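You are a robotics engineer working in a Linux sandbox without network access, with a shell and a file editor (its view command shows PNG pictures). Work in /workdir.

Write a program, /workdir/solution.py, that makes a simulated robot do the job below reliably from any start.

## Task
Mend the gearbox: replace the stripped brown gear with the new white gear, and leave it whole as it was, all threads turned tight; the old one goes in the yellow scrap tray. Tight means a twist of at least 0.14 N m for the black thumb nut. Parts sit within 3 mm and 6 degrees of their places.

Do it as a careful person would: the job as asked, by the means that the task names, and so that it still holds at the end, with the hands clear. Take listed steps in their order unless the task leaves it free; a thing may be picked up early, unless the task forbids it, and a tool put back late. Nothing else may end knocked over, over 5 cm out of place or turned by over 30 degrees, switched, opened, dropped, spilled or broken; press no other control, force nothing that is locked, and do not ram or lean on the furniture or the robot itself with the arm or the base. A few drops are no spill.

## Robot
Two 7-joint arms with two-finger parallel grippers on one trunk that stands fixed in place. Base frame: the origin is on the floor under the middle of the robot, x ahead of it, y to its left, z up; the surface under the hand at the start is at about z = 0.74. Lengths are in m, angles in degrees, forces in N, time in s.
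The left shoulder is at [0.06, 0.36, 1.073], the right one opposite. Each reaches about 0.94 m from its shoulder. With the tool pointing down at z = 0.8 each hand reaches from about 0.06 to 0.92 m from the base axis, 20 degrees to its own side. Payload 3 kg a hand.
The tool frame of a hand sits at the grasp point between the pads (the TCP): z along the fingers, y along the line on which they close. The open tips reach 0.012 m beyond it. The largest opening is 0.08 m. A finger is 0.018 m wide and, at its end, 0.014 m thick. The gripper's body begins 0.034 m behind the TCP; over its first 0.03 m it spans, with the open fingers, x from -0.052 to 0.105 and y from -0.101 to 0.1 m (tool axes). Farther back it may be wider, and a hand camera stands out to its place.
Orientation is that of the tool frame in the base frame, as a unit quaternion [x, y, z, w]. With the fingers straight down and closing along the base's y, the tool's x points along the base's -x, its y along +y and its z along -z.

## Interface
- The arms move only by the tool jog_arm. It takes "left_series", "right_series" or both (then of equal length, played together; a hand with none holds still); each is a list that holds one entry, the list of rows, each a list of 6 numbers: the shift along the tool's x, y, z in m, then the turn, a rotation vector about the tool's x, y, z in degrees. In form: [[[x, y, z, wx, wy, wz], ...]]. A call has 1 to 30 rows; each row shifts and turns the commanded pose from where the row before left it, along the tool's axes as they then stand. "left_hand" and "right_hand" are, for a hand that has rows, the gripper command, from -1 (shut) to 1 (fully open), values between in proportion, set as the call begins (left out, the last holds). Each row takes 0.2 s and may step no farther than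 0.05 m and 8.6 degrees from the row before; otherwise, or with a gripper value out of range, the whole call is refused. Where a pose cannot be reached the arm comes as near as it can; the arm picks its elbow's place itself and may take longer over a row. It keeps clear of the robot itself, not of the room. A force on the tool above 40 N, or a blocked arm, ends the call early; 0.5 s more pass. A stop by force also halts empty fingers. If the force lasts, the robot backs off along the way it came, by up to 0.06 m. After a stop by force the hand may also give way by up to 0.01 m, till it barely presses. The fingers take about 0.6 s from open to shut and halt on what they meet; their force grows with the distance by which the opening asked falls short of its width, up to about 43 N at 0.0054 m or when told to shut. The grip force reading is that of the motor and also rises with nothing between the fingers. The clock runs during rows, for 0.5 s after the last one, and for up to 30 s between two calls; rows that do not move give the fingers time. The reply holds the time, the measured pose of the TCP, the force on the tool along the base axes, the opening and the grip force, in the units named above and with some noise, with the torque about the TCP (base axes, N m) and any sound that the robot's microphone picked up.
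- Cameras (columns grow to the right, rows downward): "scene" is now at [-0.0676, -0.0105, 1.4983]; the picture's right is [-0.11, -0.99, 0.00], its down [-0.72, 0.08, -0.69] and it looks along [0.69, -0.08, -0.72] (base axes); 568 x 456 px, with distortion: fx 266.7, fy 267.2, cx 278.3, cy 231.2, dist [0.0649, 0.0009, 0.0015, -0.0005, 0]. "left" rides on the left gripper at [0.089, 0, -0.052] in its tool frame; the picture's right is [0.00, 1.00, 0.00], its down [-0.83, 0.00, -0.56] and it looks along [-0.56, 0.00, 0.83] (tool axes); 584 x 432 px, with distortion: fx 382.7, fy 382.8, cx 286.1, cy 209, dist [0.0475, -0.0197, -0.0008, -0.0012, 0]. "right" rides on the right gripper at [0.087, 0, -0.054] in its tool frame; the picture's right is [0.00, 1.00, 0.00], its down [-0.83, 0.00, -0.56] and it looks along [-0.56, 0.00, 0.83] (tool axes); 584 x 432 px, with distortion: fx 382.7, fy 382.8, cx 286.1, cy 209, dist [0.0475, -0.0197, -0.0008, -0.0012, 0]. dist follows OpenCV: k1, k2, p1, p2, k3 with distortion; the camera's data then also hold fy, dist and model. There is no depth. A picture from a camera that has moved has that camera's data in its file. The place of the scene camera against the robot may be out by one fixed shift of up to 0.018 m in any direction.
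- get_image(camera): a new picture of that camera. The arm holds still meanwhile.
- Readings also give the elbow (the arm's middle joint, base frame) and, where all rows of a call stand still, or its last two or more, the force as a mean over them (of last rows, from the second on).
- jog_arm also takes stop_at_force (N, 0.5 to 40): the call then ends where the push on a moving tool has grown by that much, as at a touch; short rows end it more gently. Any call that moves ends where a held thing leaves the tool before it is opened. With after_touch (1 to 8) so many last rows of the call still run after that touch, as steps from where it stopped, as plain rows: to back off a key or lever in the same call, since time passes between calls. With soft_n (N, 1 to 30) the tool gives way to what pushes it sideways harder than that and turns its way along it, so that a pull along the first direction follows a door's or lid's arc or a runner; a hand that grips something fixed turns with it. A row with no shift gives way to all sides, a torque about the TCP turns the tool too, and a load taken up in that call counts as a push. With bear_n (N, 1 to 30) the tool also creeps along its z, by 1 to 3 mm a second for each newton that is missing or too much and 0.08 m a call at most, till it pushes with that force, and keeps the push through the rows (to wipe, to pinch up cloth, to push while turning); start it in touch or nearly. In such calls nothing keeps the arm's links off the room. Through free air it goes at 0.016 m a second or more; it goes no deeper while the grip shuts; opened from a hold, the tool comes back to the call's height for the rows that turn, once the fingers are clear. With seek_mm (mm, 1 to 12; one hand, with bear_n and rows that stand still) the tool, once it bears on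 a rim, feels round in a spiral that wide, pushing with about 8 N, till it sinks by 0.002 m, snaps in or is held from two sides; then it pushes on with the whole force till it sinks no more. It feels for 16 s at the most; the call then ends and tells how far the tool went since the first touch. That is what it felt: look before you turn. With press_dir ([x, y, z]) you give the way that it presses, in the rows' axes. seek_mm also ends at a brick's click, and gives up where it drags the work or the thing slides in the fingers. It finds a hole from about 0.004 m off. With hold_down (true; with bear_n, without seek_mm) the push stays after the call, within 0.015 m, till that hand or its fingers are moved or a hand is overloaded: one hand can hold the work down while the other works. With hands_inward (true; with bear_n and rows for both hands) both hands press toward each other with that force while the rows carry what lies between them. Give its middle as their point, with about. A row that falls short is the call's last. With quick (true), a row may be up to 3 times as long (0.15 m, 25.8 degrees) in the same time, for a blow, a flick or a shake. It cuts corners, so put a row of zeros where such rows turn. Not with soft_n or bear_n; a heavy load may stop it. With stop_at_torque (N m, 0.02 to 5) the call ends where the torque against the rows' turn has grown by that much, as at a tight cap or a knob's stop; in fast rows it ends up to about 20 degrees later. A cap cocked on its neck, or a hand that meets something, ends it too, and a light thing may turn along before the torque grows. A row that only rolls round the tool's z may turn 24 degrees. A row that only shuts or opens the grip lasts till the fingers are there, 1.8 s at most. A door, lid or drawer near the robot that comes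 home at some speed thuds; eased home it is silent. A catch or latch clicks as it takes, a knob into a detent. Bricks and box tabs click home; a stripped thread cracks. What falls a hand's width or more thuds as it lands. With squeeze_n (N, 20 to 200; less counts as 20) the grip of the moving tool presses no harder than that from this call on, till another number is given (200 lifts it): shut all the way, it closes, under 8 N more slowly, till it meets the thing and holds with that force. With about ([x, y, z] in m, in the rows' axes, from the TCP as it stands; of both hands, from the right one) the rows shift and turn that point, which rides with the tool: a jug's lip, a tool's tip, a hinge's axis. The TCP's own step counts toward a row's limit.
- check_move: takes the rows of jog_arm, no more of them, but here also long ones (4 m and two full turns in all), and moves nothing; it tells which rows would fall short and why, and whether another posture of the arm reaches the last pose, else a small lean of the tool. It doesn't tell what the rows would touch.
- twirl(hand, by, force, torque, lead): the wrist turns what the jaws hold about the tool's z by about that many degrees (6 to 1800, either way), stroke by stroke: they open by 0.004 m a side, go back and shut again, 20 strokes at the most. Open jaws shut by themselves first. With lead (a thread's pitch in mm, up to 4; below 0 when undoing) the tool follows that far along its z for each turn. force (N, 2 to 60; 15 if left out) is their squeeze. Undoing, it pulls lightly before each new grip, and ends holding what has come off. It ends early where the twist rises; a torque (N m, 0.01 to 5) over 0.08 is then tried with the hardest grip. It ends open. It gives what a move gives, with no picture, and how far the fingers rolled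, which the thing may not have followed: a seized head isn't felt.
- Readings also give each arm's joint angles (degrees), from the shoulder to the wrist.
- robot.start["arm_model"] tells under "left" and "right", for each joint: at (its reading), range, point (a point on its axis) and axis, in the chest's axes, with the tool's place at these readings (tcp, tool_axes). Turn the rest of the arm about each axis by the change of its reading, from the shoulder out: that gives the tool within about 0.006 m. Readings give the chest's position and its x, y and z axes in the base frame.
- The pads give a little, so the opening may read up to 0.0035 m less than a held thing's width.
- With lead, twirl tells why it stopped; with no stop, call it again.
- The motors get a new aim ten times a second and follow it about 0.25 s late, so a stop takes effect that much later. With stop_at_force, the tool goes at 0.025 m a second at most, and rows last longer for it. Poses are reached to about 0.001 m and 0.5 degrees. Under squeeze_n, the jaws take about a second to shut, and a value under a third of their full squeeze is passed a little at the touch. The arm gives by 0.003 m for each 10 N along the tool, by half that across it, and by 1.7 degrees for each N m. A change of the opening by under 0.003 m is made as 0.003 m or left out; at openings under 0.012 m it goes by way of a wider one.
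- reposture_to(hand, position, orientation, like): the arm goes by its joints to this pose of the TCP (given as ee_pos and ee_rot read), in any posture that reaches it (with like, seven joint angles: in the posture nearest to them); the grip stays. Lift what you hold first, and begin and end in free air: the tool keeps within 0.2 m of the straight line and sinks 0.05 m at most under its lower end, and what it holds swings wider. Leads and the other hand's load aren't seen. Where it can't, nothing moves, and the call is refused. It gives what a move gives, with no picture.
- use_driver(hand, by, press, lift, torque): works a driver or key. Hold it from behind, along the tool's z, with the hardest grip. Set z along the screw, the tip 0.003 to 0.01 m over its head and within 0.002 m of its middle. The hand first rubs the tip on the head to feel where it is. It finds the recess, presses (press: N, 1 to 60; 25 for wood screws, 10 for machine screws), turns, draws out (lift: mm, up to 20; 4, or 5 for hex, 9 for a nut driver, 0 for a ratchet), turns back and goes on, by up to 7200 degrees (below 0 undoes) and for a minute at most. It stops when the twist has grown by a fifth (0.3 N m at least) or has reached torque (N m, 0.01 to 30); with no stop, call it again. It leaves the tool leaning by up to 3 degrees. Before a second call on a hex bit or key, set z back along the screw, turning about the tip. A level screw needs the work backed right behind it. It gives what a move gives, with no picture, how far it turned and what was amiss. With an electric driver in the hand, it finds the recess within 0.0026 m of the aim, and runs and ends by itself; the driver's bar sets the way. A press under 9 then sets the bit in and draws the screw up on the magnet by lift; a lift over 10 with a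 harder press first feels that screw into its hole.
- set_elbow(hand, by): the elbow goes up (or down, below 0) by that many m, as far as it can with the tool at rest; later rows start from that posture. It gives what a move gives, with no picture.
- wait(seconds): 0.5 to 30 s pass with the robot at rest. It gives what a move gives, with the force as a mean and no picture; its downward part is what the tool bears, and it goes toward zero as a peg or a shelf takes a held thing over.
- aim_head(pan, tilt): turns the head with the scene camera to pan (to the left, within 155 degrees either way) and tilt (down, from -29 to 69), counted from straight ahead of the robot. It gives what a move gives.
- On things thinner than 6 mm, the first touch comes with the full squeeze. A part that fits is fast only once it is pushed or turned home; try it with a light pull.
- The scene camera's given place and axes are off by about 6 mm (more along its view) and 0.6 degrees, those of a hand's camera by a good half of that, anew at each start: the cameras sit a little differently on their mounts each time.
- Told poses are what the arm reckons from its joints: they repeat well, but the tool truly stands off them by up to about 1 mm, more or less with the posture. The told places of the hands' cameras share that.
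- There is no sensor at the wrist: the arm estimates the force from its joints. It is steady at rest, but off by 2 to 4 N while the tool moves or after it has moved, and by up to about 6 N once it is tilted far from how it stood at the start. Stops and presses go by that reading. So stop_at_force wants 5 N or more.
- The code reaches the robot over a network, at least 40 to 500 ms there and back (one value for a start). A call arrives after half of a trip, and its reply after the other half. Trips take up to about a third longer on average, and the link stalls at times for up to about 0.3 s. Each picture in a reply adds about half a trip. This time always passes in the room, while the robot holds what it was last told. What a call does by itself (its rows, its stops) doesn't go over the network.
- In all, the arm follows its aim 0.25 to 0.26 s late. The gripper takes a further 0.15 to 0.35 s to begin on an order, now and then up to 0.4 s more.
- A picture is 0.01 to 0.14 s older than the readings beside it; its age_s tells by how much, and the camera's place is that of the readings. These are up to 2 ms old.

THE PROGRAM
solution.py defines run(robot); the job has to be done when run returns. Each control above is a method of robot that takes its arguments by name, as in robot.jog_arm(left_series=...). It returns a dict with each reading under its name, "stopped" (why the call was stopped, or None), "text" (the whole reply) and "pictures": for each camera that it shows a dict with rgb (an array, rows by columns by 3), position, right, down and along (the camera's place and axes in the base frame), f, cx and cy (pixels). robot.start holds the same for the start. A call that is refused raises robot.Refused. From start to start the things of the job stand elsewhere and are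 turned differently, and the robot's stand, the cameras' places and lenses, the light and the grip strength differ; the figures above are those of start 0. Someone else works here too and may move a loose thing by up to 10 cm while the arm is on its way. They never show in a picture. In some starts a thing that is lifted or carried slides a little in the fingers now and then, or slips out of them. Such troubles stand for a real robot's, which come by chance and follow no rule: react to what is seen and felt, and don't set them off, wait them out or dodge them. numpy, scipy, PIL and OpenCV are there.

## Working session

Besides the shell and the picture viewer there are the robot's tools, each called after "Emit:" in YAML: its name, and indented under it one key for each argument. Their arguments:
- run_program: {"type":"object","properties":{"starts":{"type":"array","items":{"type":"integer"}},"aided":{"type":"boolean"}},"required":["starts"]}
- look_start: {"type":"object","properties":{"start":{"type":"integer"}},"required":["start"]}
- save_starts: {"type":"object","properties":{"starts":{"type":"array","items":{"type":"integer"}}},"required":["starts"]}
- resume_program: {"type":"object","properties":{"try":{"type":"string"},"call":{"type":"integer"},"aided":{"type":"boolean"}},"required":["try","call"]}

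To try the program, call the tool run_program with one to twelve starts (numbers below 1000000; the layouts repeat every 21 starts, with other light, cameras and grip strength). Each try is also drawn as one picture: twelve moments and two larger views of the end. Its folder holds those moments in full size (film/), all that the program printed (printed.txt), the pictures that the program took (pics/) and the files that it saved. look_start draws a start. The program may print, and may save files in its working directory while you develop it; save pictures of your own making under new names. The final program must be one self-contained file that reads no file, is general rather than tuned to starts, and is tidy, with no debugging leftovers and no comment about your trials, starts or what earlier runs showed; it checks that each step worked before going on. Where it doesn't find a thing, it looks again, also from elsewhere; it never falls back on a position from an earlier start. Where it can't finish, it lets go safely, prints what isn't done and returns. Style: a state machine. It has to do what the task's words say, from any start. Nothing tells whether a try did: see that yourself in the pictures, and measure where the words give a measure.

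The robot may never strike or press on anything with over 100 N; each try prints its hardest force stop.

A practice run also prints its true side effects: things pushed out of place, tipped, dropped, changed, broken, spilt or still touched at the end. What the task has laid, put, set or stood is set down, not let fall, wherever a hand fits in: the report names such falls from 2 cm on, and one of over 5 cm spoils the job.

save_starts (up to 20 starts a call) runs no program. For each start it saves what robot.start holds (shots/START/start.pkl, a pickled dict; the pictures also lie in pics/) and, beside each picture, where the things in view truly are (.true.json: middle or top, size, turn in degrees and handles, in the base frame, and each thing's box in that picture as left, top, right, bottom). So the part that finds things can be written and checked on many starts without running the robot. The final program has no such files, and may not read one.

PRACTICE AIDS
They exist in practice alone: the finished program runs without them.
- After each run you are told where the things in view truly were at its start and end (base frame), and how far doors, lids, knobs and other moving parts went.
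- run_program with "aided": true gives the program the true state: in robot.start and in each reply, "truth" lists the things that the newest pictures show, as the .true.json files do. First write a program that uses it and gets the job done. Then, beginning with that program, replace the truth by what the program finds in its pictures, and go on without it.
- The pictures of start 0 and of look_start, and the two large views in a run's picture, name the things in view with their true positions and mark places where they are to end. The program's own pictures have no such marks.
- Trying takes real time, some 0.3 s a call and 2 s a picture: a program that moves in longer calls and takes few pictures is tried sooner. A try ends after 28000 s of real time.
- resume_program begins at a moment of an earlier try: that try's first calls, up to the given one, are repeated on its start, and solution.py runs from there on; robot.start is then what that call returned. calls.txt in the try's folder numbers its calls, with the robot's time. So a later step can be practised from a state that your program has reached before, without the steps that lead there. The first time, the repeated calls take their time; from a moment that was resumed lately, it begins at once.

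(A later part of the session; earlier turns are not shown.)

```bash
cd /workdir && cat src/1_geometry.py src/2_vision.py
```

```text
"""Mend the gearbox: swap the stripped brown gear for the new white one and close the box again.

The hand cameras find each part by its colours and then measure it by fitting its outline.
A state machine takes the box apart, scraps the old gear and builds the box up again; every
step looks before it acts and checks its outcome, and a step that fails is begun anew.

Poses are 4 x 4 matrices in the base frame, lengths are in m and angles in degrees.
"""
import re
from collections import Counter, namedtuple
from enum import Enum, auto
from functools import cached_property, lru_cache
from itertools import product

import cv2
import numpy as np
from scipy.spatial import ConvexHull
from scipy.spatial.transform import Rotation

MM = 0.001
TABLE = 0.74


# ---------------------------------------------------------------------------- poses

def shift(x=0.0, y=0.0, z=0.0):
    pose = np.eye(4)
    pose[:3, 3] = x, y, z
    return pose


def turn(x=0.0, y=0.0, z=0.0):
    pose = np.eye(4)
    pose[:3, :3] = cv2.Rodrigues(np.radians([x, y, z]))[0]
    return pose


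def nudge(step):
    """The pose for a small step given as three shifts in mm and three turns in degrees."""
    return shift(*np.multiply(step[:3], MM)) @ turn(*step[3:])


def inverse(pose):
    return np.linalg.inv(pose)


def apply(pose, points):
    return np.asarray(points) @ pose[:3, :3].T + pose[:3, 3]


def raised(pose, height):
    return shift(z=height) @ pose


def rotation_vector(pose):
    return Rotation.from_matrix(pose[:3, :3]).as_rotvec(degrees=True)


def heading(pose):
    """How far the y axis of a pose is turned about the vertical."""
    return np.degrees(np.arctan2(-pose[0, 1], pose[1, 1]))


def tilt(pose):
    return np.degrees(np.arccos(np.clip(pose[2, 2], -1, 1)))


def lean_of(tool):
    """How far a tool leans from straight down about the line of its jaws; above 0 with its camera low."""
    return np.degrees(np.arctan2(-tool[2, 0], -tool[2, 2]))


def wrap(angle, period=360.0):
    return (angle + period / 2) % period - period / 2


def apart(first, second):
    """The level distance between two poses."""
    return np.linalg.norm(first[:2, 3] - second[:2, 3])


def distance(first, second):
    return np.linalg.norm(first[:3, 3] - second[:3, 3])


def upright(pose, z):
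    return shift(pose[0, 3], pose[1, 3], z) @ turn(z=heading(pose))


# ---------------------------------------------------------------------------- shapes, drawn in mm

def ring(radius, z, count=24, at=(0, 0)):
    angles = np.arange(count) * 2 * np.pi / count
    return np.c_[at[0] + radius * np.cos(angles), at[1] + radius * np.sin(angles), np.full(count, z)]


def rectangle(x0, x1, y0, y1, z):
    return np.array([[x0, y0, z], [x1, y0, z], [x1, y1, z], [x0, y1, z]], float)


def mesh(xs, ys, z):
    return np.array([[x, y, z] for x, y in product(xs, ys)], float)


def prism(top, bottom):
    return np.vstack([top, np.c_[top[:, :2], np.full(len(top), bottom)]])


def trace(corners, counts=1, closed=True):
    """Points along the sides of a polygon; each row holds a point and the direction there."""
    corners = np.asarray(corners, float)
    sides = list(zip(corners, np.roll(corners, -1, axis=0)))[:None if closed else -1]
    return np.array([np.r_[a + (b - a) * (k + 0.5) / count, (b - a) / np.linalg.norm(b - a)]
                     for (a, b), count in zip(sides, np.resize(counts, len(sides)))
                     for k in range(count)])


def circle(radius, z, count=32, at=(0, 0)):
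    return trace(ring(radius / np.cos(np.pi / count), z, count, at))


def toothed(count, tip, root, z, bottom=None):
    """The rim of a gear's upper face; with bottom, also the tips of the teeth on its lower face."""
    angles = (np.arange(count)[:, None] + [-0.35, -0.18, 0.18, 0.35]).ravel() * 2 * np.pi / count
    radii = np.tile([root, tip, tip, root], count)
    rim = trace(np.c_[radii * np.cos(angles), radii * np.sin(angles), np.full(len(angles), z)])
    return rim if bottom is None else np.vstack([rim, rim[1::4] + [0, 0, bottom - z, 0, 0, 0]])


class Solid:
    """A convex body."""

    def __init__(self, corners):
        self.corners = np.asarray(corners) * MM
        self.planes = np.unique(ConvexHull(self.corners).equations.round(7), axis=0)

    def distance(self, points):
        """About how far the nearest of the points is from the body; below 0 if it is inside."""
        return (points @ self.planes[:, :3].T + self.planes[:, 3]).max(axis=1).min()

    def flattens(self, points, eye):
        """Which of the points lie on edges of the body that are no part of its silhouette."""
        touching = np.abs(points @ self.planes[:, :3].T + self.planes[:, 3]) < 0.01 * MM
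        facing = eye @ self.planes[:, :3].T + self.planes[:, 3] > 0
        return ((touching & facing).sum(axis=1) == 2) | ((touching & ~facing).sum(axis=1) == 2)

    def hides(self, points, eye):
        near = points @ self.planes[:, :3].T + self.planes[:, 3] + 0.3 * MM
        far = eye @ self.planes[:, :3].T + self.planes[:, 3] + 0.3 * MM
        share = near / np.where(near == far, 1e-12, near - far)
        enters = np.where((near > 0) & (far <= 0), share, 0).max(axis=1)
        leaves = np.where((near <= 0) & (far > 0), share, 1).min(axis=1)
        return (enters < leaves) & ~((near > 0) & (far > 0)).any(axis=1)


class Shape:
    """The looks of a thing, about the middle of its foot.

    lines are its sharp edges and rods its round bodies (two ends and a radius), of which the
    flanks show. solids are opaque; panes hide nothing, and only their silhouettes show. patches
    name the colour that level sets of points have (weight above 0) or lack (below 0). It looks
    the same after a turn by period.
    """

    def __init__(self, lines, solids, patches, rods=(), panes=(), period=360.0, is_round=False):
        self.lines = np.vstack(lines) * [MM, MM, MM, 1, 1, 1]
        self.rods = [(np.multiply(a, MM), np.multiply(b, MM), radius * MM) for a, b, radius in rods]
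        self.solids, self.panes = [Solid(corners) for corners in solids], [Solid(corners) for corners in panes]
        self.bodies = self.solids + self.panes
        self.corners = np.vstack([body.corners for body in self.bodies])
        self.patches = [(colour, weight, points * MM) for colour, weight, points in patches]
        self.period, self.is_round = period, is_round

    def outline(self, eye):
        rows = [self.lines]
        for pane in self.panes:
            rows = [rows[0][~pane.flattens(rows[0][:, :3], eye)]]
        for a, b, radius in self.rods:
            length = np.linalg.norm(b - a)
            axis = (b - a) / length
            towards = eye - a - axis * ((eye - a) @ axis)
            lead = radius / np.linalg.norm(towards)
            towards /= np.linalg.norm(towards)
            count = max(3, int(length / (2 * MM)))
            spine = a + (np.arange(count)[:, None] + 0.5) / count * (b - a)
            for side in (-1, 1):
                out = lead * towards + side * np.sqrt(1 - lead ** 2) * np.cross(axis, towards)
                rows.append(np.c_[spine + radius * out, np.tile(axis, (count, 1))])
        return np.vstack(rows)


STUD_Y, SHAFT_Y = -43.0, 31.0


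def gearbox_shape():
    """The fixed parts; the origin lies on the table under the green gear's shaft."""
    plate = rectangle(-31.4, 31.4, -60.1, 74.3, 11.7)
    tabs = [rectangle(-10.7, 10.7, y0, y1, 2.9)[[0, 3, 2, 1]] for y0, y1 in ((-60, -76.7), (74.3, 90.7))]
    posts = [ring(4.57, 38, 6, (25, -21)), ring(5.55, 38, 6, (-21, 65))]
    motor = [[x, 59 + y, 18 + z] for x in (27, 60) for y, z, _ in ring(11.7, 0, 16)]
    return Shape(
        lines=[trace(plate, [20, 40])] + [trace(tab, 8, False) for tab in tabs] + [trace(top, 3) for top in posts],
        rods=[((29, 59, 18), (58, 59, 18), 11.85), ((0, STUD_Y, 39), (0, STUD_Y, 52), 2.95)]
        + [((0, y, 16), (0, y, 39), 2.45) for y in (0, SHAFT_Y)],
        solids=[prism(plate, 0), motor, prism(ring(6, 38, 6, (0, STUD_Y)), 12), prism(ring(2.9, 54, 12, (0, STUD_Y)), 12)]
        + [prism(top, 12) for top in posts] + [prism(tab, 0) for tab in tabs]
        + [prism(ring(2.4, 43, 12, (0, y)), 12) for y in (0, SHAFT_Y)],
        patches=[("red", 1, mesh((42, 48, 54), (54, 59, 64), 27)),
                 ("green", 1, ring(17, 29, 16)),
                 ("black", 0.5, mesh((-9, 0, 9), (13, 18), 59)),
                 ("black", 0.5, ring(7, 57, 8, (0, STUD_Y))),
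                 ("wood", -1, mesh((-26, 26), np.arange(-54, 70, 12), 12)),
                 ("wood", 0.5, mesh((-48,), np.arange(-54, 70, 12), 0))])


def green_shape():
    return Shape(
        lines=[toothed(48, 24.9, 22.9, 15, 9), circle(7, 23), circle(7, 0)],
        rods=[((0, 0, 16), (0, 0, 22), 7)],
        solids=[prism(ring(23.2, 15), 9), prism(ring(7, 23), 0)],
        patches=[("green", 2, ring(16, 15, 16)), ("green", -1, ring(33, 15, 24))],
        period=360 / 48, is_round=True)


def small_gear_shape(colour):
    return Shape(
        lines=[toothed(44, 23.0, 20.9, 6.3, 0), circle(6.5, 22.6), circle(2.57, 22.6, 16)],
        rods=[((0, 0, 17.5), (0, 0, 22), 6.5)],
        solids=[prism(ring(21.2, 6.3), 0), prism(ring(7.8, 16.5), 6), prism(ring(6.5, 22.6), 6)],
        patches=[(colour, 2, ring(18, 6.3, 24)), (colour, -1.5, ring(30, 6.3, 24))],
        period=360 / 44, is_round=True)


def cover_shape():
    """A clear pane with a handle, whose rounded edges are rods round a core."""
    pane = rectangle(-28.1, 28.1, -57.1, 72, 5)
    top, base = (rectangle(-13.6, 13.6, 9.4, 21.1, z) for z in (19.8, 7.0))
    edges = [*zip(top, np.roll(top, 1, axis=0)), *zip(base, np.roll(base, 1, axis=0)), *zip(top, base)]
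    handle = [corner + 1.5 * out for corner in (*top, *base) for out in (*np.eye(3), *-np.eye(3))]
    return Shape(
        lines=[trace(pane, [14, 30]), trace(pane * [1, 1, 0], [14, 30])],
        rods=[(a, b, 1.5) for a, b in edges],
        solids=[handle], panes=[prism(pane, 0)],
        patches=[("black", 2, mesh((-10, -5, 0, 5, 10), (12.5, 18.5), 21)),
                 ("black", -1, mesh((-24, -12, 0, 12, 24), (-8, 39), 5))])


def nut_shape():
    ridges = np.tile([[11.0, 11.0, 1], [10.4, 10.4, 1]], (18, 1))
    return Shape(
        lines=[trace(ring(1, z, 36) * ridges) for z in (5.8, 13.3)] + [circle(3.7, 14, 16), circle(6.7, 0, 24)],
        solids=[prism(ring(10.5, 13.3), 5.8), prism(ring(6.7, 6), 0)],
        patches=[("black", 2, ring(7, 12, 12)), ("black", -1, ring(23, 7, 24))],
        period=360 / 18, is_round=True)


def tray_shape():
    rim, foot = rectangle(-55, 55, -45, 45, 22), rectangle(-53, 53, -43, 43, 0)
    return Shape(
        lines=[trace(rim, [22, 18]), trace(foot, [22, 18])], solids=[], panes=[np.vstack([rim, foot])],
        patches=[("yellow", 2, trace(rectangle(-49, 49, -39, 39, 18), [8, 6])[:, :3]),
                 ("yellow", -1, trace(rectangle(-64, 64, -54, 54, 14), [8, 6])[:, :3])],
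        period=180.0)


SHAPES = {"gearbox": gearbox_shape(), "green gear": green_shape(), "brown gear": small_gear_shape("brown"),
          "white gear": small_gear_shape("white"), "cover": cover_shape(), "nut": nut_shape(), "tray": tray_shape()}

SEATS = {"green gear": shift(z=14 * MM), "brown gear": shift(y=SHAFT_Y * MM, z=14 * MM),
         "white gear": shift(y=SHAFT_Y * MM, z=14 * MM), "cover": shift(z=38 * MM),
         "nut": shift(y=STUD_Y * MM, z=43 * MM)}


def lowest(name, pose):
    """How high the lowest point of a thing at that pose is over the table."""
    return apply(pose, SHAPES[name].corners)[:, 2].min() - TABLE


def at_height(name, pose, height):
    return raised(pose, height - lowest(name, pose))


def nearest_gap(pose, bodies, points, scene):
    """The smallest gap between the things of a scene and some bodies, with these points on them, at a pose."""
    gaps = [np.inf]
    for name, place in scene.items():
        if apart(place, pose) < np.linalg.norm(points, axis=1).max() + 0.1:
            relative = inverse(place) @ pose
            theirs, ours = apply(inverse(relative), SHAPES[name].corners), apply(relative, points)
            gaps += [body.distance(theirs) for body in bodies] + [body.distance(ours) for body in SHAPES[name].bodies]
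    return min(gaps)


def finger_solids(opening):
    """The two fingers in the tool frame."""
    profile = [(-1, 13), (15, 13), (-1, -10), (28, -12), (10, -40), (45, -40)]
    return [Solid([[x, side * (opening / 2 / MM + y), z] for x in (-10, 10) for y, z in profile]) for side in (-1, 1)]


def finger_lines(opening):
    """The sharp edges on the camera's side of the fingertips, in the tool frame."""
    edges = [((9.35, -3), (9.35, 7)), ((14.2, -3), (14.2, 7)), ((1.5, 9.05), (8, 9.05))]
    rows = [trace([[9, side * (opening / 2 / MM + y), z] for y, z in edge], 8, False) for edge in edges for side in (-1, 1)]
    return np.vstack(rows) * [MM, MM, MM, 1, 1, 1]


# ---------------------------------------------------------------------------- pictures

CELL = 2 * MM
GRID_X, GRID_Y = np.arange(0.35, 1.05, CELL), np.arange(-0.65, 0.65, CELL)
GRID = np.stack(np.meshgrid(GRID_X, GRID_Y, indexing="ij"), axis=-1)

# Ranges of lightness, redness and blueness: natural logarithms, counted from the table's wood.
COLOURS = {"wood": ((-0.9, 9), (-0.07, 0.15), (-0.2, 0.08)),
           "white": ((-0.55, 9), (-0.2, -0.07), (0.08, 0.3)),
           "black": ((-9, -0.5), (-0.22, 0.0), (0.03, 0.4)),
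           "dark": ((-9, -0.6), (-0.22, 0.15), (-0.3, 0.4)),
           "green": ((-9, 9), (-9, -0.25), (-0.3, 0.25)),
           "brown": ((-1.4, 9), (-0.05, 0.15), (-0.43, -0.15)),
           "yellow": ((-9, 9), (-0.05, 0.3), (-9, -0.38)),
           "red": ((-9, 9), (0.3, 9), (-0.1, 9))}
BEARERS = {"white": ("gearbox", "white gear"), "black": ("cover", "nut"), "dark": ("cover", "nut")}


def cells(points):
    """The rows and columns of the table's grid under these points."""
    index = np.round((points[..., :2] - GRID[0, 0]) / CELL).astype(int)
    return np.clip(index[..., 0], 0, len(GRID_X) - 1), np.clip(index[..., 1], 0, len(GRID_Y) - 1)


def sample(image, pixels, outside=0.0):
    return cv2.remap(image, pixels.astype(np.float32), None, cv2.INTER_LINEAR, borderValue=outside)


def crossing(by_column, by_row, level, nx, ny):
    """The colour gradient across an edge with the normal nx, ny, and how clear an edge that makes."""
    across = np.linalg.norm(by_column * nx + by_row * ny, axis=-1)
    along = np.linalg.norm(by_column * ny - by_row * nx, axis=-1)
    return across, np.maximum(across - 0.7 * along, 0) / level


def told_pose(picture):
    """Where the camera that took a picture is said to be."""
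    pose = shift(*picture["position"])
    axes = np.array([picture["right"], picture["down"], picture["along"]]).T
    pose[:3, :3] = Rotation.from_matrix(axes).as_matrix()
    return pose


class View:
    """A picture from a hand's camera, with the pose and the opening of that hand."""

    def __init__(self, picture, hand):
        self.rgb = picture["rgb"].astype(np.float32)
< truncated lines 355-407 >
...hing of that colour shows; 0 where the scene has one."""
        alike = {name: pose for name, pose in scene.items() if name in BEARERS.get(colour, ())}
        return (2 * self.colour(colour) - 1) * self.uncovered(alike)

    def from_above(self, image, z):
        """An image laid out on the table's grid, as if all that it shows were at height z."""
        return sample(image, self.pixels(np.dstack([GRID, np.full(GRID.shape[:2], z)])))

    @cached_property
    def slopes(self):
        """The colour gradients along columns and along rows, and the brightness about each pixel."""
        smooth = cv2.GaussianBlur(self.rgb, (0, 0), 0.8)
        level = cv2.GaussianBlur(smooth.mean(axis=2), (0, 0), 1.5) + 15
        return cv2.Scharr(smooth, -1, 1, 0) / 32, cv2.Scharr(smooth, -1, 0, 1) / 32, level

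    @cached_property
    def edge_map(self):
        """For each pixel and each of eight normals: from 0 to 1, how clear an edge lies there."""
        angles = np.arange(8) * np.pi / 8
        clearness = np.dstack([crossing(*self.slopes, np.cos(a), np.sin(a))[1] for a in angles.astype(np.float32)])
        return clearness / (clearness + 0.03)

    def nearest_edges(self, pixels, normals, reach):
        """How far along each normal the best edge within reach lies, and how much it counts."""
        steps = np.arange(-reach - 0.5, reach + 0.6, 0.5)
        probes = (pixels[:, None] + normals[:, None] * steps[:, None]).astype(np.float32)
        slopes = [cv2.remap(slope, probes, None, cv2.INTER_CUBIC, borderMode=cv2.BORDER_REPLICATE) for slope in self.slopes]
        across, clearness = crossing(*slopes, normals[:, None, :1], normals[:, None, 1:])
        peaks = (across[:, 1:-1] >= across[:, :-2]) & (across[:, 1:-1] > across[:, 2:])
        scores = peaks * np.sqrt(clearness[:, 1:-1]) * np.exp(-(steps[1:-1] / reach) ** 2)
        rows, best = np.arange(len(pixels)), scores.argmax(axis=1) + 1
        before, top, after = (across[rows, best + k] for k in (-1, 0, 1))
        offsets = steps[best] + 0.25 * np.clip((before - after) / np.minimum(before - 2 * top + after, -1e-6), -1, 1)
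        return offsets, np.clip((clearness[rows, best] - 0.012) / 0.05, 0, 1) * (scores.max(axis=1) > 0)

    @cached_property
    def tones(self):
        """Lightness, redness and blueness of each pixel, on a log scale, against the table's wood."""
        logs = np.log(cv2.GaussianBlur(self.rgb, (0, 0), 0.8) + 10)
        tones = np.dstack([logs[..., 1], logs[..., 0] - logs[..., 1], logs[..., 2] - logs[..., 1]])
        light, red, blue = tones[::2, ::2].reshape(-1, 3).T
        woody = (red > 0.04) & (red < 0.4) & (blue < -0.08) & (blue > -0.55) & (light > 4.2)
        wood = np.median(np.c_[light, red, blue][woody], axis=0) if woody.any() else np.array([5.3, 0.17, -0.25])
        return cv2.split(tones - wood.astype(np.float32))

    def colour(self, name):
        """For each pixel, from 0 to 1, how well it matches a colour."""
        match = np.ones(self.rgb.shape[:2], np.float32)
        for tone, (low, high), softness in zip(self.tones, COLOURS[name], (0.12, 0.025, 0.025)):
            match *= np.clip(0.5 + np.minimum(tone - low, high - tone) / (2 * softness), 0, 1)
        return match


# ---------------------------------------------------------------------------- finding by colours

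def spot(view, name, others, z=TABLE, count=3):
    """Where the view shows the colours of a thing that stands at height z: poses with scores, best first."""
    shape, border = SHAPES[name], int(0.1 / CELL)
    layers = [np.pad(view.from_above(view.evidence(colour, others), z + points[0, 2]), border)
              for colour, _, points in shape.patches]
    total = sum(abs(weight) for _, weight, _ in shape.patches)

    def scores(angle, row, column, height, width):
        result = np.zeros((height, width), np.float32)
        for layer, (_, weight, points) in zip(layers, shape.patches):
            corners = np.round(apply(turn(z=angle), points)[:, :2] / CELL).astype(int) + [border + row, border + column]
            result += weight / total / len(points) * sum(layer[i:i + height, j:j + width] for i, j in corners)
        return result

    angles = [0.0] if shape.is_round else np.arange(0, shape.period, 10.0)
    maps = np.array([scores(angle, 0, 0, *GRID.shape[:2]) for angle in angles])
    best, found = cv2.GaussianBlur(maps.max(axis=0), (0, 0), 1.5), []
    for _ in range(count):
        row, column = np.unravel_index(best.argmax(), best.shape)
        near = [0.0] if shape.is_round else angles[maps[:, row, column].argmax()] + np.arange(-14, 15, 2)
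        fits = np.array([scores(angle, row, column, 1, 1)[0, 0] for angle in near])
        angle = np.mean(np.compress(fits >= fits.max() - 0.03, near))
        found.append((shift(*GRID[row, column], z) @ turn(z=angle), float(fits.max())))
        cv2.circle(best, (int(column), int(row)), int(0.025 / CELL), -1.0, -1)
    return sorted(found, key=lambda item: -item[1])


def has_colour(view, scene, name):
    """Whether a thing of the scene shows its main colour where it should."""
    colour, _, points = SHAPES[name].patches[0]
    points = apply(scene[name], points)
    points = points[view.shows(points, {key: pose for key, pose in scene.items() if key != name})]
    return len(points) > 0 and sample(view.colour(colour), view.pixels(points)[None]).mean() > 0.45


# ---------------------------------------------------------------------------- measuring by outlines

def least_squares(misses, weights, spread, tolerance, guess=None):
    """The values that best remove the misses, outliers aside, and are likely within that spread of zero."""
    spread = np.maximum(spread, 1e-4)
    values = guess = np.zeros(len(spread)) if guess is None else guess
    start = misses(guess)
    slopes = np.array([(misses(guess + 0.01 * unit) - start) / 0.01 for unit in np.eye(len(spread))]).T
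    start = start - slopes @ guess
    for _ in range(6):
        trusted = slopes.T * weights / (1 + ((start + slopes @ values) / tolerance) ** 2)
        values = np.linalg.solve(trusted @ slopes + np.diag(1 / spread ** 2), -trusted @ start)
    return values


class Outline:
    """Edge points and their directions, in a frame with that pose, to be laid over a view."""

    def __init__(self, view, pose, rows):
        self.view, self.pose, self.points, self.directions = view, pose, rows[:, :3], rows[:, 3:]
        self.normals = self.targets = self.weights = None
        self.quality = 0.0

    @classmethod
    def of(cls, view, scene, names):
        """What shows of some things that move as one, in the frame of the first; None if too little."""
        pose, rows = scene[names[0]], []
        for name in names:
            local = SHAPES[name].outline(apply(inverse(scene[name]), view.eye))
            relative = inverse(pose) @ scene[name]
            rows.append(np.c_[apply(relative, local[:, :3]), local[:, 3:] @ relative[:3, :3].T])
        rows = np.vstack(rows)
        rows = rows[view.shows(apply(pose, rows[:, :3]), scene)]
        return cls(view, pose, rows) if len(rows) >= 25 else None

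    def project(self, pose):
        pixels = self.view.pixels(apply(pose, self.points))
        along = self.view.pixels(apply(pose, self.points + 1e-5 * self.directions)) - pixels
        return pixels, along[:, ::-1] * [-1, 1] / np.linalg.norm(along, axis=1, keepdims=True)

    def search(self, moves, turns):
        """The pose that lies best on edges, of those that one of the moves and one of the turns give."""
        best, best_score = self.pose, 0.0
        some = slice(None, None, 1 + len(self.points) // 400)
        for turned in (self.pose @ turn(z=angle) for angle in turns):
            normals = self.project(turned)[1][some]
            bins = np.round(np.arctan2(normals[:, 1], normals[:, 0]) * 8 / np.pi).astype(int) % 8
            pixels = self.view.pixels(apply(turned, self.points[some]) + moves[:, None]).round().astype(int)
            pixels = np.clip(pixels, 0, np.array(self.view.rgb.shape[1::-1]) - 1)
            scores = self.view.edge_map[pixels[..., 1], pixels[..., 0], bins].mean(axis=1)
            if scores.max() > best_score:
                best, best_score = shift(*moves[scores.argmax()]) @ turned, scores.max()
        return best

    def match(self, reach):
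        """Pair each point with the edge beside it."""
        pixels, self.normals = self.project(self.pose)
        offsets, self.weights = self.view.nearest_edges(pixels, self.normals, reach)
        self.targets = pixels + self.normals * offsets[:, None]
        self.quality = np.mean((self.weights > 0.1) & (np.abs(offsets) < 0.8))

    def misses(self, pose, camera=None):
        return ((self.view.pixels(apply(pose, self.points), camera) - self.targets) * self.normals).sum(axis=1)


def moved(scene, names, pose):
    """The scene with the first of these things at a new pose and the others carried along."""
    change = pose @ inverse(scene[names[0]])
    return {name: change @ old if name in names else old for name, old in scene.items()}


def lattice(*spans):
    """All the moves that some spans give; a span is a direction, a reach and a step, in mm."""
    axes = [np.arange(-round(reach / step), round(reach / step) + 1)[:, None] * step * MM * np.asarray(direction)
            / np.linalg.norm(direction) for direction, reach, step in spans]
    return np.array([sum(parts) for parts in product(*axes)])


def level_moves(reach, step):
    return ((1, 0, 0), reach, step), ((0, 1, 0), reach, step)


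def measure(view, scene, names, spread, moves, turns=None):
    """Search for the things' outline among the moves and turns, then fit it; None if too little shows."""
    outline = Outline.of(view, scene, names)
    if outline is None:
        return None
    if turns is None:
        shape = SHAPES[names[0]]
        turns = np.unique(np.arange(-3, 3) * shape.period / 6) if shape.is_round else np.arange(-3, 3.1, 1)
    found, step = outline.search(moves, turns), np.zeros(6)
    for reach in (3.0, 2.0, 2.0, 1.5):
        outline = Outline.of(view, moved(scene, names, found @ nudge(step)), names)
        if outline is None:
            return None
        outline.match(reach)
        step = least_squares(lambda guess: outline.misses(found @ nudge(guess)),
                             outline.weights, spread, max(0.4, reach / 4), step)
    outline.pose = found @ nudge(step)
    outline.match(1.5)
    return outline


def calibrate(hand, outlines, gearbox):
    """Work out how the hand's camera sits on its mount; return where the gearbox stands for this hand.

    The outlines are those of the gearbox from several attitudes. Once they have given a first
    answer, the fingertips in the same views sharpen it.
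    """
    gearbox = upright(gearbox, TABLE)
    spread = np.r_[[4, 4, 4, 0.4, 0.4, 0.4], [20, 20, 3, 0.1, 0.1, 5], ([0.3] * 3 + [0.08] * 3) * len(outlines)]
    values, fingertips = np.zeros(len(spread)), []

    def misses(guess):
        mount, box = nudge(guess[:6]), gearbox @ nudge(guess[6:12])
        return np.concatenate(
            [seen.misses(box @ nudge(play), seen.view.told @ mount) for seen, play in zip(outlines, guess[12:].reshape(-1, 6))]
            + [tips.misses(tips.pose, tips.view.told @ mount) for tips in fingertips])

    for tolerance, reach in ((20.0, None), (1.0, None), (2.0, 7.0), (0.5, 3.0), (0.4, 1.5)):
        if reach:
            fingertips = [Outline(seen.view, seen.view.tool, finger_lines(seen.view.opening)) for seen in outlines]
            for tips in fingertips:
                tips.match(reach)
        weights = np.concatenate([outline.weights for outline in outlines + fingertips])
        values = least_squares(misses, weights, spread, tolerance, values)
        hand.mount = nudge(values[:6])
    return gearbox @ nudge(values[6:12])



# ---------------------------------------------------------------------------- measuring by silhouettes

def fit_silhouettes(views, name, others, guess, swing):
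    """The pose in which a thing best fills a patch of its colour in several views; None if there is none.

    It may lie some way from the guess, on other things too, and be turned from it by up to swing.
    """
    solids, chance = SHAPES[name].solids, np.random.default_rng(0)
    corners = np.vstack([solid.corners for solid in solids])
    middle = corners.mean(axis=0)
    colour = SHAPES[name].patches[0][0].replace("black", "dark")      # black flanks take on the table's hue
    evidence = [view.evidence(colour, others) for view in views]
    places = [*guess[:2, 3], TABLE + 0.03] + lattice(*level_moves(39, 3), ((0, 0, 1), 27, 3))
    radius = np.linalg.norm(corners - middle, axis=1).max() * views[0].focal[0] / distance(views[0].camera, guess)
    votes = np.mean([sample(cv2.GaussianBlur(image, (0, 0), radius / 2) - cv2.GaussianBlur(image, (0, 0), radius),
                            view.pixels(places)[None])[0] for view, image in zip(views, evidence)], axis=0)
    if votes.max() < 0.2:
        return None

    def score(centred):
        pose = centred @ shift(*-middle)
        if np.linalg.norm(rotation_vector(inverse(guess) @ pose) * [1, 1, not SHAPES[name].is_round]) > swing:
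            return -np.inf
        filled = np.mean([cv2.sumElems(cv2.copyTo(image, view.silhouette(pose, solids)))[0]
                          for view, image in zip(views, evidence)])
        gap = min(lowest(name, pose), nearest_gap(pose, SHAPES[name].bodies, SHAPES[name].corners, others))
        return filled / (2 * radius ** 2) - 0.06 * min(abs(gap) / (4 * MM), 1)

    def climb(height, centred, stride, steps):
        for step in chance.normal(size=(steps, 6)) * stride * [1, 1, 1, 5, 5, 5]:
            trial = centred @ nudge(step)
            height, centred = max((height, centred), (score(trial), trial), key=lambda item: item[0])
        return height, centred

    turns = Rotation.random(150, random_state=0).as_rotvec(degrees=True) * swing / 180
    starts = [shift(*places[votes.argmax()]) @ turn(z=heading(guess)) @ turn(*vector) for vector in turns]
    climbers = [(score(start), start) for start in starts]
    for count, stride in ((60, 2.0), (24, 1.2), (10, 0.7), (4, 0.4), (2, 0.2)):
        climbers = sorted(climbers, key=lambda item: -item[0])[:count]
        climbers = [climb(*climber, stride, min(900 // count, 150)) for climber in climbers]
    pose = max(climbers, key=lambda item: item[0])[1] @ shift(*-middle)
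    masks = [view.silhouette(pose, solids) for view in views]
    bands = [cv2.dilate(mask, np.ones((17, 17), np.uint8)) - cv2.dilate(mask, np.ones((5, 5), np.uint8)) for mask in masks]
    inside, outside = (np.mean([cv2.mean(image, mask)[0] for image, mask in zip(evidence, areas)]) for areas in (masks, bands))
    _log(f'      votes {votes.max():.2f} inside {inside:.2f} outside {outside:.2f}', _p(pose), _t(name))
    return pose if inside > 0.55 and outside < -0.5 else None
```

```bash
cd /workdir && sed -n 44,106p src/2_vision.py; cat src/3_hand.py
```

```text
class View:
    """A picture from a hand's camera, with the pose and the opening of that hand."""

    def __init__(self, picture, hand):
        self.rgb = picture["rgb"].astype(np.float32)
        self.focal = np.array([picture["f"], picture.get("fy", picture["f"])])
        self.centre = np.array([picture["cx"], picture["cy"]])
        self.distortion = np.array(picture.get("dist", np.zeros(5)))
        self.hand, self.told, self.opening = hand, told_pose(picture), hand.opening
        self.tool = self.told @ inverse(hand.camera_place)
        self.fingers = finger_solids(hand.opening)

    @property
    def camera(self):
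        return self.told @ self.hand.mount

    @property
    def eye(self):
        return self.camera[:3, 3]

    def pixels(self, points, camera=None):
        seen = apply(inverse(self.camera if camera is None else camera), points)
        depth = np.maximum(seen[..., 2], 0.01)
        x, y = seen[..., 0] / depth, seen[..., 1] / depth
        k1, k2, p1, p2, k3 = self.distortion
        r2 = np.minimum(x * x + y * y, 2.5)
        radial = 1 + r2 * (k1 + r2 * (k2 + r2 * k3))
        bent = [x * radial + 2 * p1 * x * y + p2 * (r2 + 2 * x * x),
                y * radial + 2 * p2 * x * y + p1 * (r2 + 2 * y * y)]
        return np.stack(bent, axis=-1) * self.focal + self.centre

    def shows(self, points, scene):
        """Which of the points lie in the picture, hidden neither by the fingers nor by the scene."""
        pixels = self.pixels(points)
        shown = ((pixels > 4) & (pixels < np.array(self.rgb.shape[1::-1]) - 5)).all(axis=1)
        blockers = [(self.tool, self.fingers)] + [(pose, SHAPES[name].solids) for name, pose in scene.items()]
        for pose, solids in blockers:
            local, eye = apply(inverse(pose), points), apply(inverse(pose), self.eye)
            for solid in solids:
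                shown &= ~solid.hides(local, eye)
        return shown

    def silhouette(self, pose, bodies):
        mask = np.zeros(self.rgb.shape[:2], np.uint8)
        for body in bodies:
            corners = np.clip(self.pixels(apply(pose, body.corners)), -5000, 5000)
            cv2.fillConvexPoly(mask, cv2.convexHull((8 * corners).astype(np.int32)), 1, shift=3)
        return mask

    def uncovered(self, scene, panes_too=False):
        """A mask of the pixels that show neither the fingers nor a thing of the scene."""
        mask = self.silhouette(self.tool, self.fingers)
        for name, pose in scene.items():
            mask |= self.silhouette(pose, SHAPES[name].bodies if panes_too else SHAPES[name].solids)
        return cv2.erode(1 - mask, np.ones((7, 7), np.uint8)).astype(np.float32)

    def evidence(self, colour, scene):
        """For each pixel, from -1 to 1, whether a thing of that colour shows; 0 where the scene has one."""
        alike = {name: pose for name, pose in scene.items() if name in BEARERS.get(colour, ())}
        return (2 * self.colour(colour) - 1) * self.uncovered(alike)

    def from_above(self, image, z):

# ---------------------------------------------------------------------------- the hands

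DOWN = turn(y=180)
STILL = [0.0] * 6
FINGER_LENGTH = 12 * MM             # from the TCP to the tips
WRIST_BACK, WRIST_ASIDE = 0.2069, 0.088
ARM_LENGTH = 0.7194                 # from the shoulder to the wrist, with the elbow at its stop
WRIST_TURN = 110.0                  # how far a hand may head away from the line to its shoulder
FAST, GENTLE, GUARDED, CREEP = 0.045, 0.03, 0.005, 0.002     # m a row


class Setback(Exception):
    """A step has not worked out, and may be begun anew."""


class Hand:
    """One arm with its gripper and its camera."""

    def __init__(self, robot, side):
        self.robot, self.side, self.sign = robot, side, 1 if side == "left" else -1
        self.shoulder = np.add(robot.start["chest position"], robot.start["arm_model"][side]["point"][0])
        self.rest = shift(0.42, 0.46 * self.sign, 1.05) @ DOWN
        self.pose, self.opening, self.wrist = np.eye(4), 0.0, 0.0
        self.read(robot.start)
        self.camera_place = inverse(self.pose) @ told_pose(robot.start["pictures"][side])
        self.mount, self.gearbox = np.eye(4), None   # the camera's error, and the gearbox as this hand reckons it
        self.load, self.hold = None, np.eye(4)      # what it holds, and that thing's pose in the tool frame

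    def read(self, reply):
        self.pose = shift(*reply[f"{self.side}_ee_pos"])
        self.pose[:3, :3] = Rotation.from_quat(reply[f"{self.side}_ee_rot"]).as_matrix()
        self.opening = reply[f"{self.side}_width"]
        self.wrist = reply[f"{self.side}_joint angles"][6]
        return reply

    def has_lost_load(self):
        return self.load is not None and self.opening < PARTS[self.load].width - 4 * MM

    def span(self, pose):
        """The level distance from the shoulder to a pose."""
        return apart(pose, shift(*self.shoulder))

    def bearing(self, pose):
        """The heading of the line from the shoulder to a pose."""
        x, y = pose[:2, 3] - self.shoulder[:2]
        return np.degrees(np.arctan2(y, x))

    def reach_left(self, tool):
        """How much farther the arm could stretch with the tool at that pose."""
        outward = np.r_[tool[:2, 3] - self.shoulder[:2], 0.0]
        outward -= tool[:3, 2] * (outward @ tool[:3, 2])
        wrist = tool[:3, 3] - WRIST_BACK * tool[:3, 2] - WRIST_ASIDE * outward / np.linalg.norm(outward)
        return ARM_LENGTH - np.linalg.norm(wrist - self.shoulder)

    def within_reach(self, tool):
        """The pose, drawn towards the shoulder as far as the arm needs."""
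        while self.reach_left(tool) < 0.015 and self.span(tool) > 0.4:
            tool = shift(*apply(turn(z=self.bearing(tool)), [-0.005, 0, 0])) @ tool
        return tool

    def rows(self, legs):
        """The rows that lead through some legs, each a pose and a pace, turning the way the wrist can."""
        wound = self.bearing(self.pose) + self.sign * self.wrist
        poses, wound = [self.pose], wound + wrap(heading(self.pose) - wound)
        for goal, pace in legs:
            start, final = poses[-1], self.bearing(goal) + wrap(heading(goal) - self.bearing(goal))
            if abs(wrap(final - wound)) < 20:
                final = wound + wrap(final - wound)
            unwound = turn(z=-wound) @ start
            lean = rotation_vector(inverse(unwound) @ turn(z=-final) @ goal)
            way = goal[:3, 3] - start[:3, 3]
            count = int(np.ceil(max(np.linalg.norm(way) / pace, (abs(final - wound) + np.linalg.norm(lean)) / 8.3, 1)))
            for share in np.arange(1, count + 1) / count:
                pose = turn(z=wound + share * (final - wound)) @ unwound @ turn(*share * lean)
                pose[:3, 3] = start[:3, 3] + share * way
                poses.append(pose)
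            wound = final
        steps = [inverse(a) @ b for a, b in zip(poses, poses[1:])]
        return [np.r_[step[:3, 3], rotation_vector(step)].tolist() for step in steps]

    def jog(self, rows, opening=None, **options):
        """Play the rows; return whether all of them were played."""
        if opening is not None:
            options[f"{self.side}_hand"] = float(np.clip(opening / 0.04 - 1, -1, 1))
        for first in range(0, len(rows), 30):
            reply = self.read(self.robot.jog_arm(**{f"{self.side}_series": [rows[first:first + 30]]}, **options))
            if self.has_lost_load():
                raise Setback(f"the {self.load} has slipped out of the fingers")
            if reply["stopped"] or "out of reach" in reply["text"]:
                return False
        return True

    def travel(self, goal, opening=None):
        """Go through free air, first up if the hand is low."""
        pace = GENTLE if self.load else FAST
        for _ in range(3):
            climb = min(goal[2, 3], TABLE + 0.085) - self.pose[2, 3]
            legs = [(raised(self.pose, climb), GENTLE)] if climb > 0.01 else []
            self.jog(self.rows(legs + [(goal, pace)]) + [STILL], opening)
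            if distance(self.pose, goal) < 0.01 and abs(wrap(heading(self.pose) - heading(goal))) < 5:
                return
        raise Setback(f"the {self.side} hand does not get where it should")

    def feel(self, *legs, force=8.0):
        """Move through the legs till the tool meets something."""
        return self.jog(self.rows(legs), stop_at_force=force)

    def set_fingers(self, opening):
        self.jog([STILL] * 3, opening)

    def look(self):
        view = View(self.robot.get_image(camera=self.side)["pictures"][self.side], self)
        self.pose = view.tool
        return view

    def twirl(self, **options):
        """Turn what stands between the fingers; return why that stopped, if it did."""
        return self.read(self.robot.twirl(hand=self.side, **options))["stopped"] or ""
```

```bash
cd /workdir && cat src/4_bench.py
```

```text
# ---------------------------------------------------------------------------- what is known of the table

# How a part is taken: its width at the grip, the opening to come with, and the place between the
# fingertips in its own frame. pin is the height over the table at which its foot meets its shaft
# or stud, home the height at which it comes to rest there. swing is how far a fall may turn it.
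Part = namedtuple("Part", "width opening tips pin home swing")
PARTS = {"nut": Part(20.4 * MM, 32 * MM, shift(z=3 * MM), 54 * MM, 49 * MM, 180),
         "cover": Part(14.2 * MM, 30 * MM, shift(y=15.3 * MM, z=8 * MM), 54 * MM, 38 * MM, 50),
         "green gear": Part(13.3 * MM, 24 * MM, shift(z=16.2 * MM), 43 * MM, 14 * MM, 90),
         "brown gear": Part(12.3 * MM, 24 * MM, shift(z=11 * MM), 43 * MM, 14 * MM, 180),
         "white gear": Part(12.3 * MM, 24 * MM, shift(z=11 * MM), 43 * MM, 14 * MM, 180)}

NUT_HEAD = 9.5 * MM         # from its foot to the middle of its head
TRAY_FLOOR = 4 * MM
LEANS = (0, 6, 12, 18)
LEAN_LIMITS = (-50, 34)     # beyond these the gripper's body or its camera meets the table before the fingers
GRIPPER_BODY = Solid([[x, y, z] for y in np.linspace(-101, 101, 11) for x, z in (
    (-52, -90), (-52, -46), *((x, -34) for x in np.linspace(-43, 72, 7)), (88, -46), (105, -58), (105, -90))])
UNFIT = 100.0           # a cost at which a pose must not be used


def grip_on(name, angle, lean):
    """The tool's pose on a part, in the part's frame; a lean about the jaws' line lengthens the reach.

    The more the fingers lean, the farther they go past the part's axis, to keep it between the pads.
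    """
    past = np.sign(lean) * np.clip(0.4 * (abs(lean) - 18), 0, 6) * MM
    tips = PARTS[name].tips @ turn(z=angle) @ shift(x=past, z=9 * MM * abs(np.sin(np.radians(lean))))
    return tips @ DOWN @ turn(y=-lean) @ shift(z=-FINGER_LENGTH)


def excess_lean(tool):
    return lean_of(tool) - np.clip(lean_of(tool), *LEAN_LIMITS)


@lru_cache
def hand_bodies(opening):
    """The open fingers and the gripper's body as solids, and points all over their lower parts."""
    profile = [(0, 12), (14.5, 12), (14.5, 4), (15, -4), (22, -12), (0, -12), (0, -34), (32, -34)]
    fingers = [Solid([[x, side * (opening / 2 / MM + y), z] for x in (-9, 0, 9) for y, z in part])
               for side in (-1, 1) for part in (profile[:4] + [(0, -4), (7, 12)], profile[3:])]
    return fingers + [GRIPPER_BODY], np.vstack([body.corners for body in fingers + [GRIPPER_BODY]])


class Bench:
    """Where the things stand, which of them are fitted in the gearbox, and where the table is bare."""

    def __init__(self):
        self.scene, self.fitted = {}, ["brown gear", "green gear", "cover", "nut"]
        self.bare = np.zeros(GRID.shape[:2], bool)
        self.clutter = np.zeros(GRID.shape[:2], bool)

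    def seat(self, name):
        return self.scene["gearbox"] @ SEATS[name]

    def without(self, *names):
        return {name: pose for name, pose in self.scene.items() if name not in names}

    def place_gearbox(self, pose):
        if "gearbox" in self.scene:
            self.scene = moved(self.scene, ["gearbox"] + self.fitted, pose)
        else:
            self.scene.update({"gearbox": pose}, **{name: pose @ SEATS[name] for name in self.fitted})

    def place(self, name, pose, held=False):
        """Note where a loose thing is, and from that whether it is fitted."""
        self.scene[name] = pose
        self.fitted = [other for other in self.fitted if other != name]
        if name in PARTS and not held:
            off = inverse(self.seat(name)) @ pose
            level = -3 * MM < off[2, 3] < PARTS[name].home - SEATS[name][2, 3] + 2.5 * MM
            straight = tilt(off) < 5 and (SHAPES[name].is_round or abs(heading(off)) < 5)
            if level and straight and np.linalg.norm(off[:2, 3]) < 2.5 * MM:
                self.fitted.append(name)

    def gearbox_parts(self):
        """The things whose outlines tell where the gearbox is."""
        return ["gearbox"] + [name for name in ("cover", "nut") if name in self.fitted]

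    def on_gearbox(self, name):
        relative = inverse(self.scene["gearbox"]) @ self.scene[name]
        corners = apply(relative, SHAPES[name].corners)
        points = np.vstack([corners, corners.mean(axis=0)]) * [1, 1, 0]
        return SHAPES["gearbox"].solids[0].distance(points) < 5 * MM

    def in_tray(self, name):
        corners = apply(inverse(self.scene["tray"]) @ self.scene[name], SHAPES[name].corners)
        return (np.abs(corners[:, :2]) < [55 * MM, 45 * MM]).all() and corners[:, 2].min() < 10 * MM

    def is_askew(self, name):
        """Whether a part is neither where the job wants it nor upright on the table."""
        if name not in PARTS or name in self.fitted or name == "brown gear" and self.in_tray(name):
            return False
        return tilt(self.scene[name]) > 6 or self.scene[name][2, 3] > TABLE + 3.5 * MM

    # ------------------------------------------------------------------------ seeing

    def see_gearbox(self, view):
        """Measure the gearbox anew, about the place at which this hand has first found it."""
        scene = moved(self.scene, ["gearbox"] + self.fitted, view.hand.gearbox)
        outline = measure(view, scene, ["gearbox"], [1.5, 1.5, 0.7, 0.1, 0.1, 0.3], lattice(*level_moves(3, 0.5)), [0])
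        seen = outline is not None and len(outline.points) > 80 and outline.quality > 0.5
        self.place_gearbox(outline.pose if seen else view.hand.gearbox)
        return seen

    def best_fit(self, view, name, guesses, spread, moves, turns=None):
        """The outline of a thing that lies best on the view's edges near one of the guesses, if any does."""
        outlines = [measure(view, {**self.scene, name: guess}, [name], spread, moves, turns) for guess in guesses]
        least = 0.42 if name == "brown gear" else 0.48      # a stripped gear lacks some of its teeth
        outlines = [outline for outline in outlines if outline and outline.quality > least]
        if name != view.hand.load:
            outlines = [outline for outline in outlines if has_colour(view, {**self.scene, name: outline.pose}, name)]
        return max(outlines, key=lambda outline: outline.quality, default=None)

    def guesses(self, view, name, least=0.4):
        """The places at which a view shows the colours of a thing with that score at least."""
        return [pose for pose, score in spot(view, name, self.without(name)) if score > least]

    def see(self, view, name):
        """Measure a thing where it was last or wherever its colours show; return whether it is there."""
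        spread, outline = [3, 3, 0.7, 0.4, 0.4, 5], None
        if name == "nut" and name in self.fitted:
            outline = self.best_fit(view, name, [raised(self.seat(name), 3 * MM)], [0.5, 0.5, 3, 0.4, 0.4, 5],
                                    lattice(*level_moves(0.5, 0.5), ((0, 0, 1), 4.5, 0.5)))
        elif name in self.scene:
            last = upright(self.scene[name], self.scene[name][2, 3])
            outline = self.best_fit(view, name, [last], spread, lattice(*level_moves(5, 0.5)))
        if outline is None:
            turns = None if SHAPES[name].is_round else np.arange(-10, 10.1, 1)
            outline = self.best_fit(view, name, self.guesses(view, name), spread, lattice(*level_moves(8, 0.8)), turns)
        if outline:
            self.place(name, outline.pose)
        return outline is not None

    def see_fallen(self, views, name, place):
        """Measure a part that may lie in any posture near a place; return whether it is there."""
        guess = shift(*place[:2, 3], TABLE) @ turn(z=heading(self.scene.get(name, place)))
        pose = fit_silhouettes(views, name, self.without(name, "tray"), guess, PARTS[name].swing)
        if pose is not None:
            self.place(name, pose)
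            if not self.is_askew(name):
                self.see(views[-1], name)
            for view in views:
                self.map_table(view)
        return pose is not None

    def see_load(self, view):
        """Measure how the part sits in the fingers, where it may have slid; return whether it shows there."""
        hand, (across, aside, along) = view.hand, view.tool[:3, :3].T
        outline = self.best_fit(view, hand.load, [view.tool @ hand.hold], [1.5, 1.5, 0.6, 0.4, 0.4, 3],
                                lattice((across, 2, 0.5), (aside, 2, 0.5)))
        centred = shift(y=-(hand.hold @ PARTS[hand.load].tips)[1, 3]) @ hand.hold
        slid = self.best_fit(view, hand.load, [view.tool @ turn(y=pitch) @ centred for pitch in range(-15, 16, 5)],
                             [2, 2, 2, 2, 2, 3], lattice((across, 8, 0.5), (along, 8, 0.5)))
        if slid:
            rolls = [view.tool @ turn(x=roll) @ inverse(view.tool) @ slid.pose for roll in (0, -2.5, 2.5, -5, 5, -8, 8)]
            slid = self.best_fit(view, hand.load, rolls, [2, 2, 2, 3, 3, 3], lattice((across, 2, 0.5), (aside, 1, 0.5), (along, 2, 0.5)))
        if slid and (outline is None or slid.quality > outline.quality + 0.1):
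            outline = slid
        if outline:
            hand.hold = inverse(view.tool) @ outline.pose
        self.place(hand.load, view.tool @ hand.hold, held=True)
        return outline is not None

    def map_table(self, view):
        """Note where the view shows bare wood, and where things that are not known."""
        seen = view.from_above(view.uncovered(self.scene, panes_too=True), TABLE) > 0.99
        seen &= np.linalg.norm(GRID - view.eye[:2], axis=-1) < 2 * (view.eye[2] - TABLE)
        wood = cv2.blur(view.from_above(view.colour("wood"), TABLE), (3, 3)) > 0.4
        self.bare[seen], self.clutter[seen] = wood[seen], ~wood[seen]
        self.clutter &= cv2.erode(self.vacant(view.hand.load), np.ones((9, 9), np.uint8)) > 0

    # ------------------------------------------------------------------------ planning

    def vacant(self, ignored):
        """A mask of the cells over which no known thing stands."""
        mask = np.ones(GRID.shape[:2], np.uint8)
        for name, pose in self.without(ignored).items():
            rows, columns = cells(apply(pose, SHAPES[name].corners))
            cv2.fillConvexPoly(mask, cv2.convexHull(np.c_[columns, rows].astype(np.int32)), 0)
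        return mask

    def room(self, name, pose, moves):
        """For each of some level moves of a part from that pose, its distance to other things or the edge."""
        distances = cv2.distanceTransform(self.vacant(name) & self.bare, cv2.DIST_L2, 5) * CELL
        corners = SHAPES[name].corners[::3 if SHAPES[name].is_round else 1]
        footprint = apply(pose, np.vstack([corners * share for share in np.linspace(0, 1, 5)]))
        return distances[cells(np.asarray(moves)[:, None] + footprint[:, :2])].min(axis=1)

    def clearance(self, tool, opening, ignored):
        """The smallest gap between an open hand at that pose and the table or the known things on it."""
        solids, points = hand_bodies(opening)
        return min(apply(tool, points)[:, 2].min() - TABLE + 4 * MM, nearest_gap(tool, solids, points, self.without(*ignored)))

    def cost(self, hand, tool, name, ignored=()):
        """How awkward it is for the hand to take or leave a part with its tool at that pose."""
        reach, aside = hand.reach_left(tool), abs(wrap(heading(tool) - hand.bearing(tool)))
        if reach < -0.002 or aside > WRIST_TURN:
            return 2 * UNFIT
        gap = self.clearance(tool, PARTS[name].opening, (name, *ignored))
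        points = apply(tool, hand_bodies(PARTS[name].opening)[1])
        crowding = np.mean(self.clutter[cells(points)] * np.maximum((TABLE + 0.065 - points[:, 2]) / 0.015, 0) ** 2)
        return (UNFIT * (gap < 1.5 * MM) + 0.6 * max(0.0, 7 - gap / MM) + 0.2 * max(0.0, 25 - reach / MM)
                + 20 * crowding + 0.01 * aside + 0.2 * (180 - tilt(tool)))

    def best_pose(self, hand, name, target, hold, ignored=()):
        """The cheapest way to leave a part, held like that, at the target: the cost and the part's pose.

        A round part may be turned about the vertical by whole teeth.
        """
        shape = SHAPES[name]
        if not shape.is_round:
            return self.cost(hand, target @ inverse(hold), name, ignored), target
        spins = np.unique(np.round(np.arange(-180, 180, 15.0) / shape.period)) * shape.period
        habit = 0.03 if name == "green gear" else 0.002
        poses = [shift(*target[:3, 3]) @ turn(z=spin) @ shift(*-target[:3, 3]) @ target for spin in spins]
        costs = [self.cost(hand, pose @ inverse(hold), name, ignored) + habit * abs(spin) for pose, spin in zip(poses, spins)]
        return min(costs), poses[int(np.argmin(costs))]

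    def best_grip(self, hand, name, target=None, ignored=(), leans=LEANS):
        """The cheapest grip on a part where it stands, with regard to its target: the cost and the grip."""
        source, is_round = self.scene[name], SHAPES[name].is_round
        angles = hand.bearing(source) - heading(source) + np.arange(-100, 101, 10) if is_round else (0, 180)
        best = np.inf, None
        for lean in leans:
            grips = [grip_on(name, angle, lean) for angle in angles]
            costs = np.array([self.cost(hand, source @ grip, name, ignored) for grip in grips])
            for index in np.argsort(costs)[:4]:
                if costs[index] < min(best[0], 2 * UNFIT):
                    later = 0.0 if target is None else self.best_pose(hand, name, target, inverse(grips[index]), ignored)[0]
                    best = min(best, (costs[index] + later, grips[index]), key=lambda item: item[0])
        return best

    def righting_grips(self, hand, name):
        """The tool's poses for taking a fallen part, with costs that count how far from upright it would stay."""
        pose = frame = self.scene[name]
        if name == "nut":           # it is taken across its head however it lies
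            x, y, z = apply(pose, [0, 0, NUT_HEAD])
            frame = shift(x, y, max(z - NUT_HEAD, TABLE + lowest(name, pose)))
            frame = frame @ turn(z=np.degrees(np.arctan2(pose[1, 2], pose[0, 2])))
        angles = range(0, 360, 15 if SHAPES[name].is_round else 180)
        for angle, lean in product(angles, (0, 18, -18, 34, -34, 50, -50, 70, -70, 90, -90)):
            tool = frame @ grip_on(name, angle, lean)
            grip = inverse(pose) @ tool
            if abs(excess_lean(tool)) < 1 and abs(tool[2, 1]) < 0.6 and abs(grip[2, 1]) < 0.15:
                cost = self.cost(hand, tool, name)
                if cost < UNFIT:
                    yield cost + max(0.0, abs(excess_lean(grip)) - 10), tool

    def standing(self, hand):
        """The load's pose for setting it down below the hand: upright, or as nearly as the hand can lean."""
        name, grip = hand.load, inverse(hand.hold)
        yaw = heading(hand.pose) - heading(grip) if SHAPES[name].is_round else heading(self.seat(name))
        tool = shift(*(hand.pose @ hand.hold)[:2, 3]) @ turn(z=yaw) @ grip @ turn(y=excess_lean(grip))
        fingers = apply(tool, hand_bodies(PARTS[name].opening)[1])[:, 2].min() - TABLE
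        return raised(tool @ hand.hold, -min(fingers, lowest(name, tool @ hand.hold)))

    def free_spot(self, hand, also=None):
        """A bare place for what the hand holds, which the hand named by also can reach too; or None."""
        name, carried = hand.load, self.standing(hand)
        places = GRID[::5, ::5][self.bare[::5, ::5]]
        room = self.room(name, carried, places - carried[:2, 3])
        costs = (np.linalg.norm(places - self.scene["gearbox"][:2, 3], axis=1) * 10
                 + 100 * np.maximum(0.04 - room, 0) + UNFIT * (room < 0.018))
        for user in (hand, also or hand):
            span = np.linalg.norm(places - user.shoulder[:2], axis=1)
            costs += 60 * np.maximum(span - 0.73, 0) + UNFIT * (span > 0.79)
        best = UNFIT, None
        for index in np.argsort(costs)[:60:2]:
            if costs[index] < best[0]:
                cost, pose = self.best_pose(hand, name, shift(*places[index] - carried[:2, 3]) @ carried, hand.hold)
                best = min(best, (costs[index] + cost, pose), key=lambda item: item[0])
        return best[1]
```

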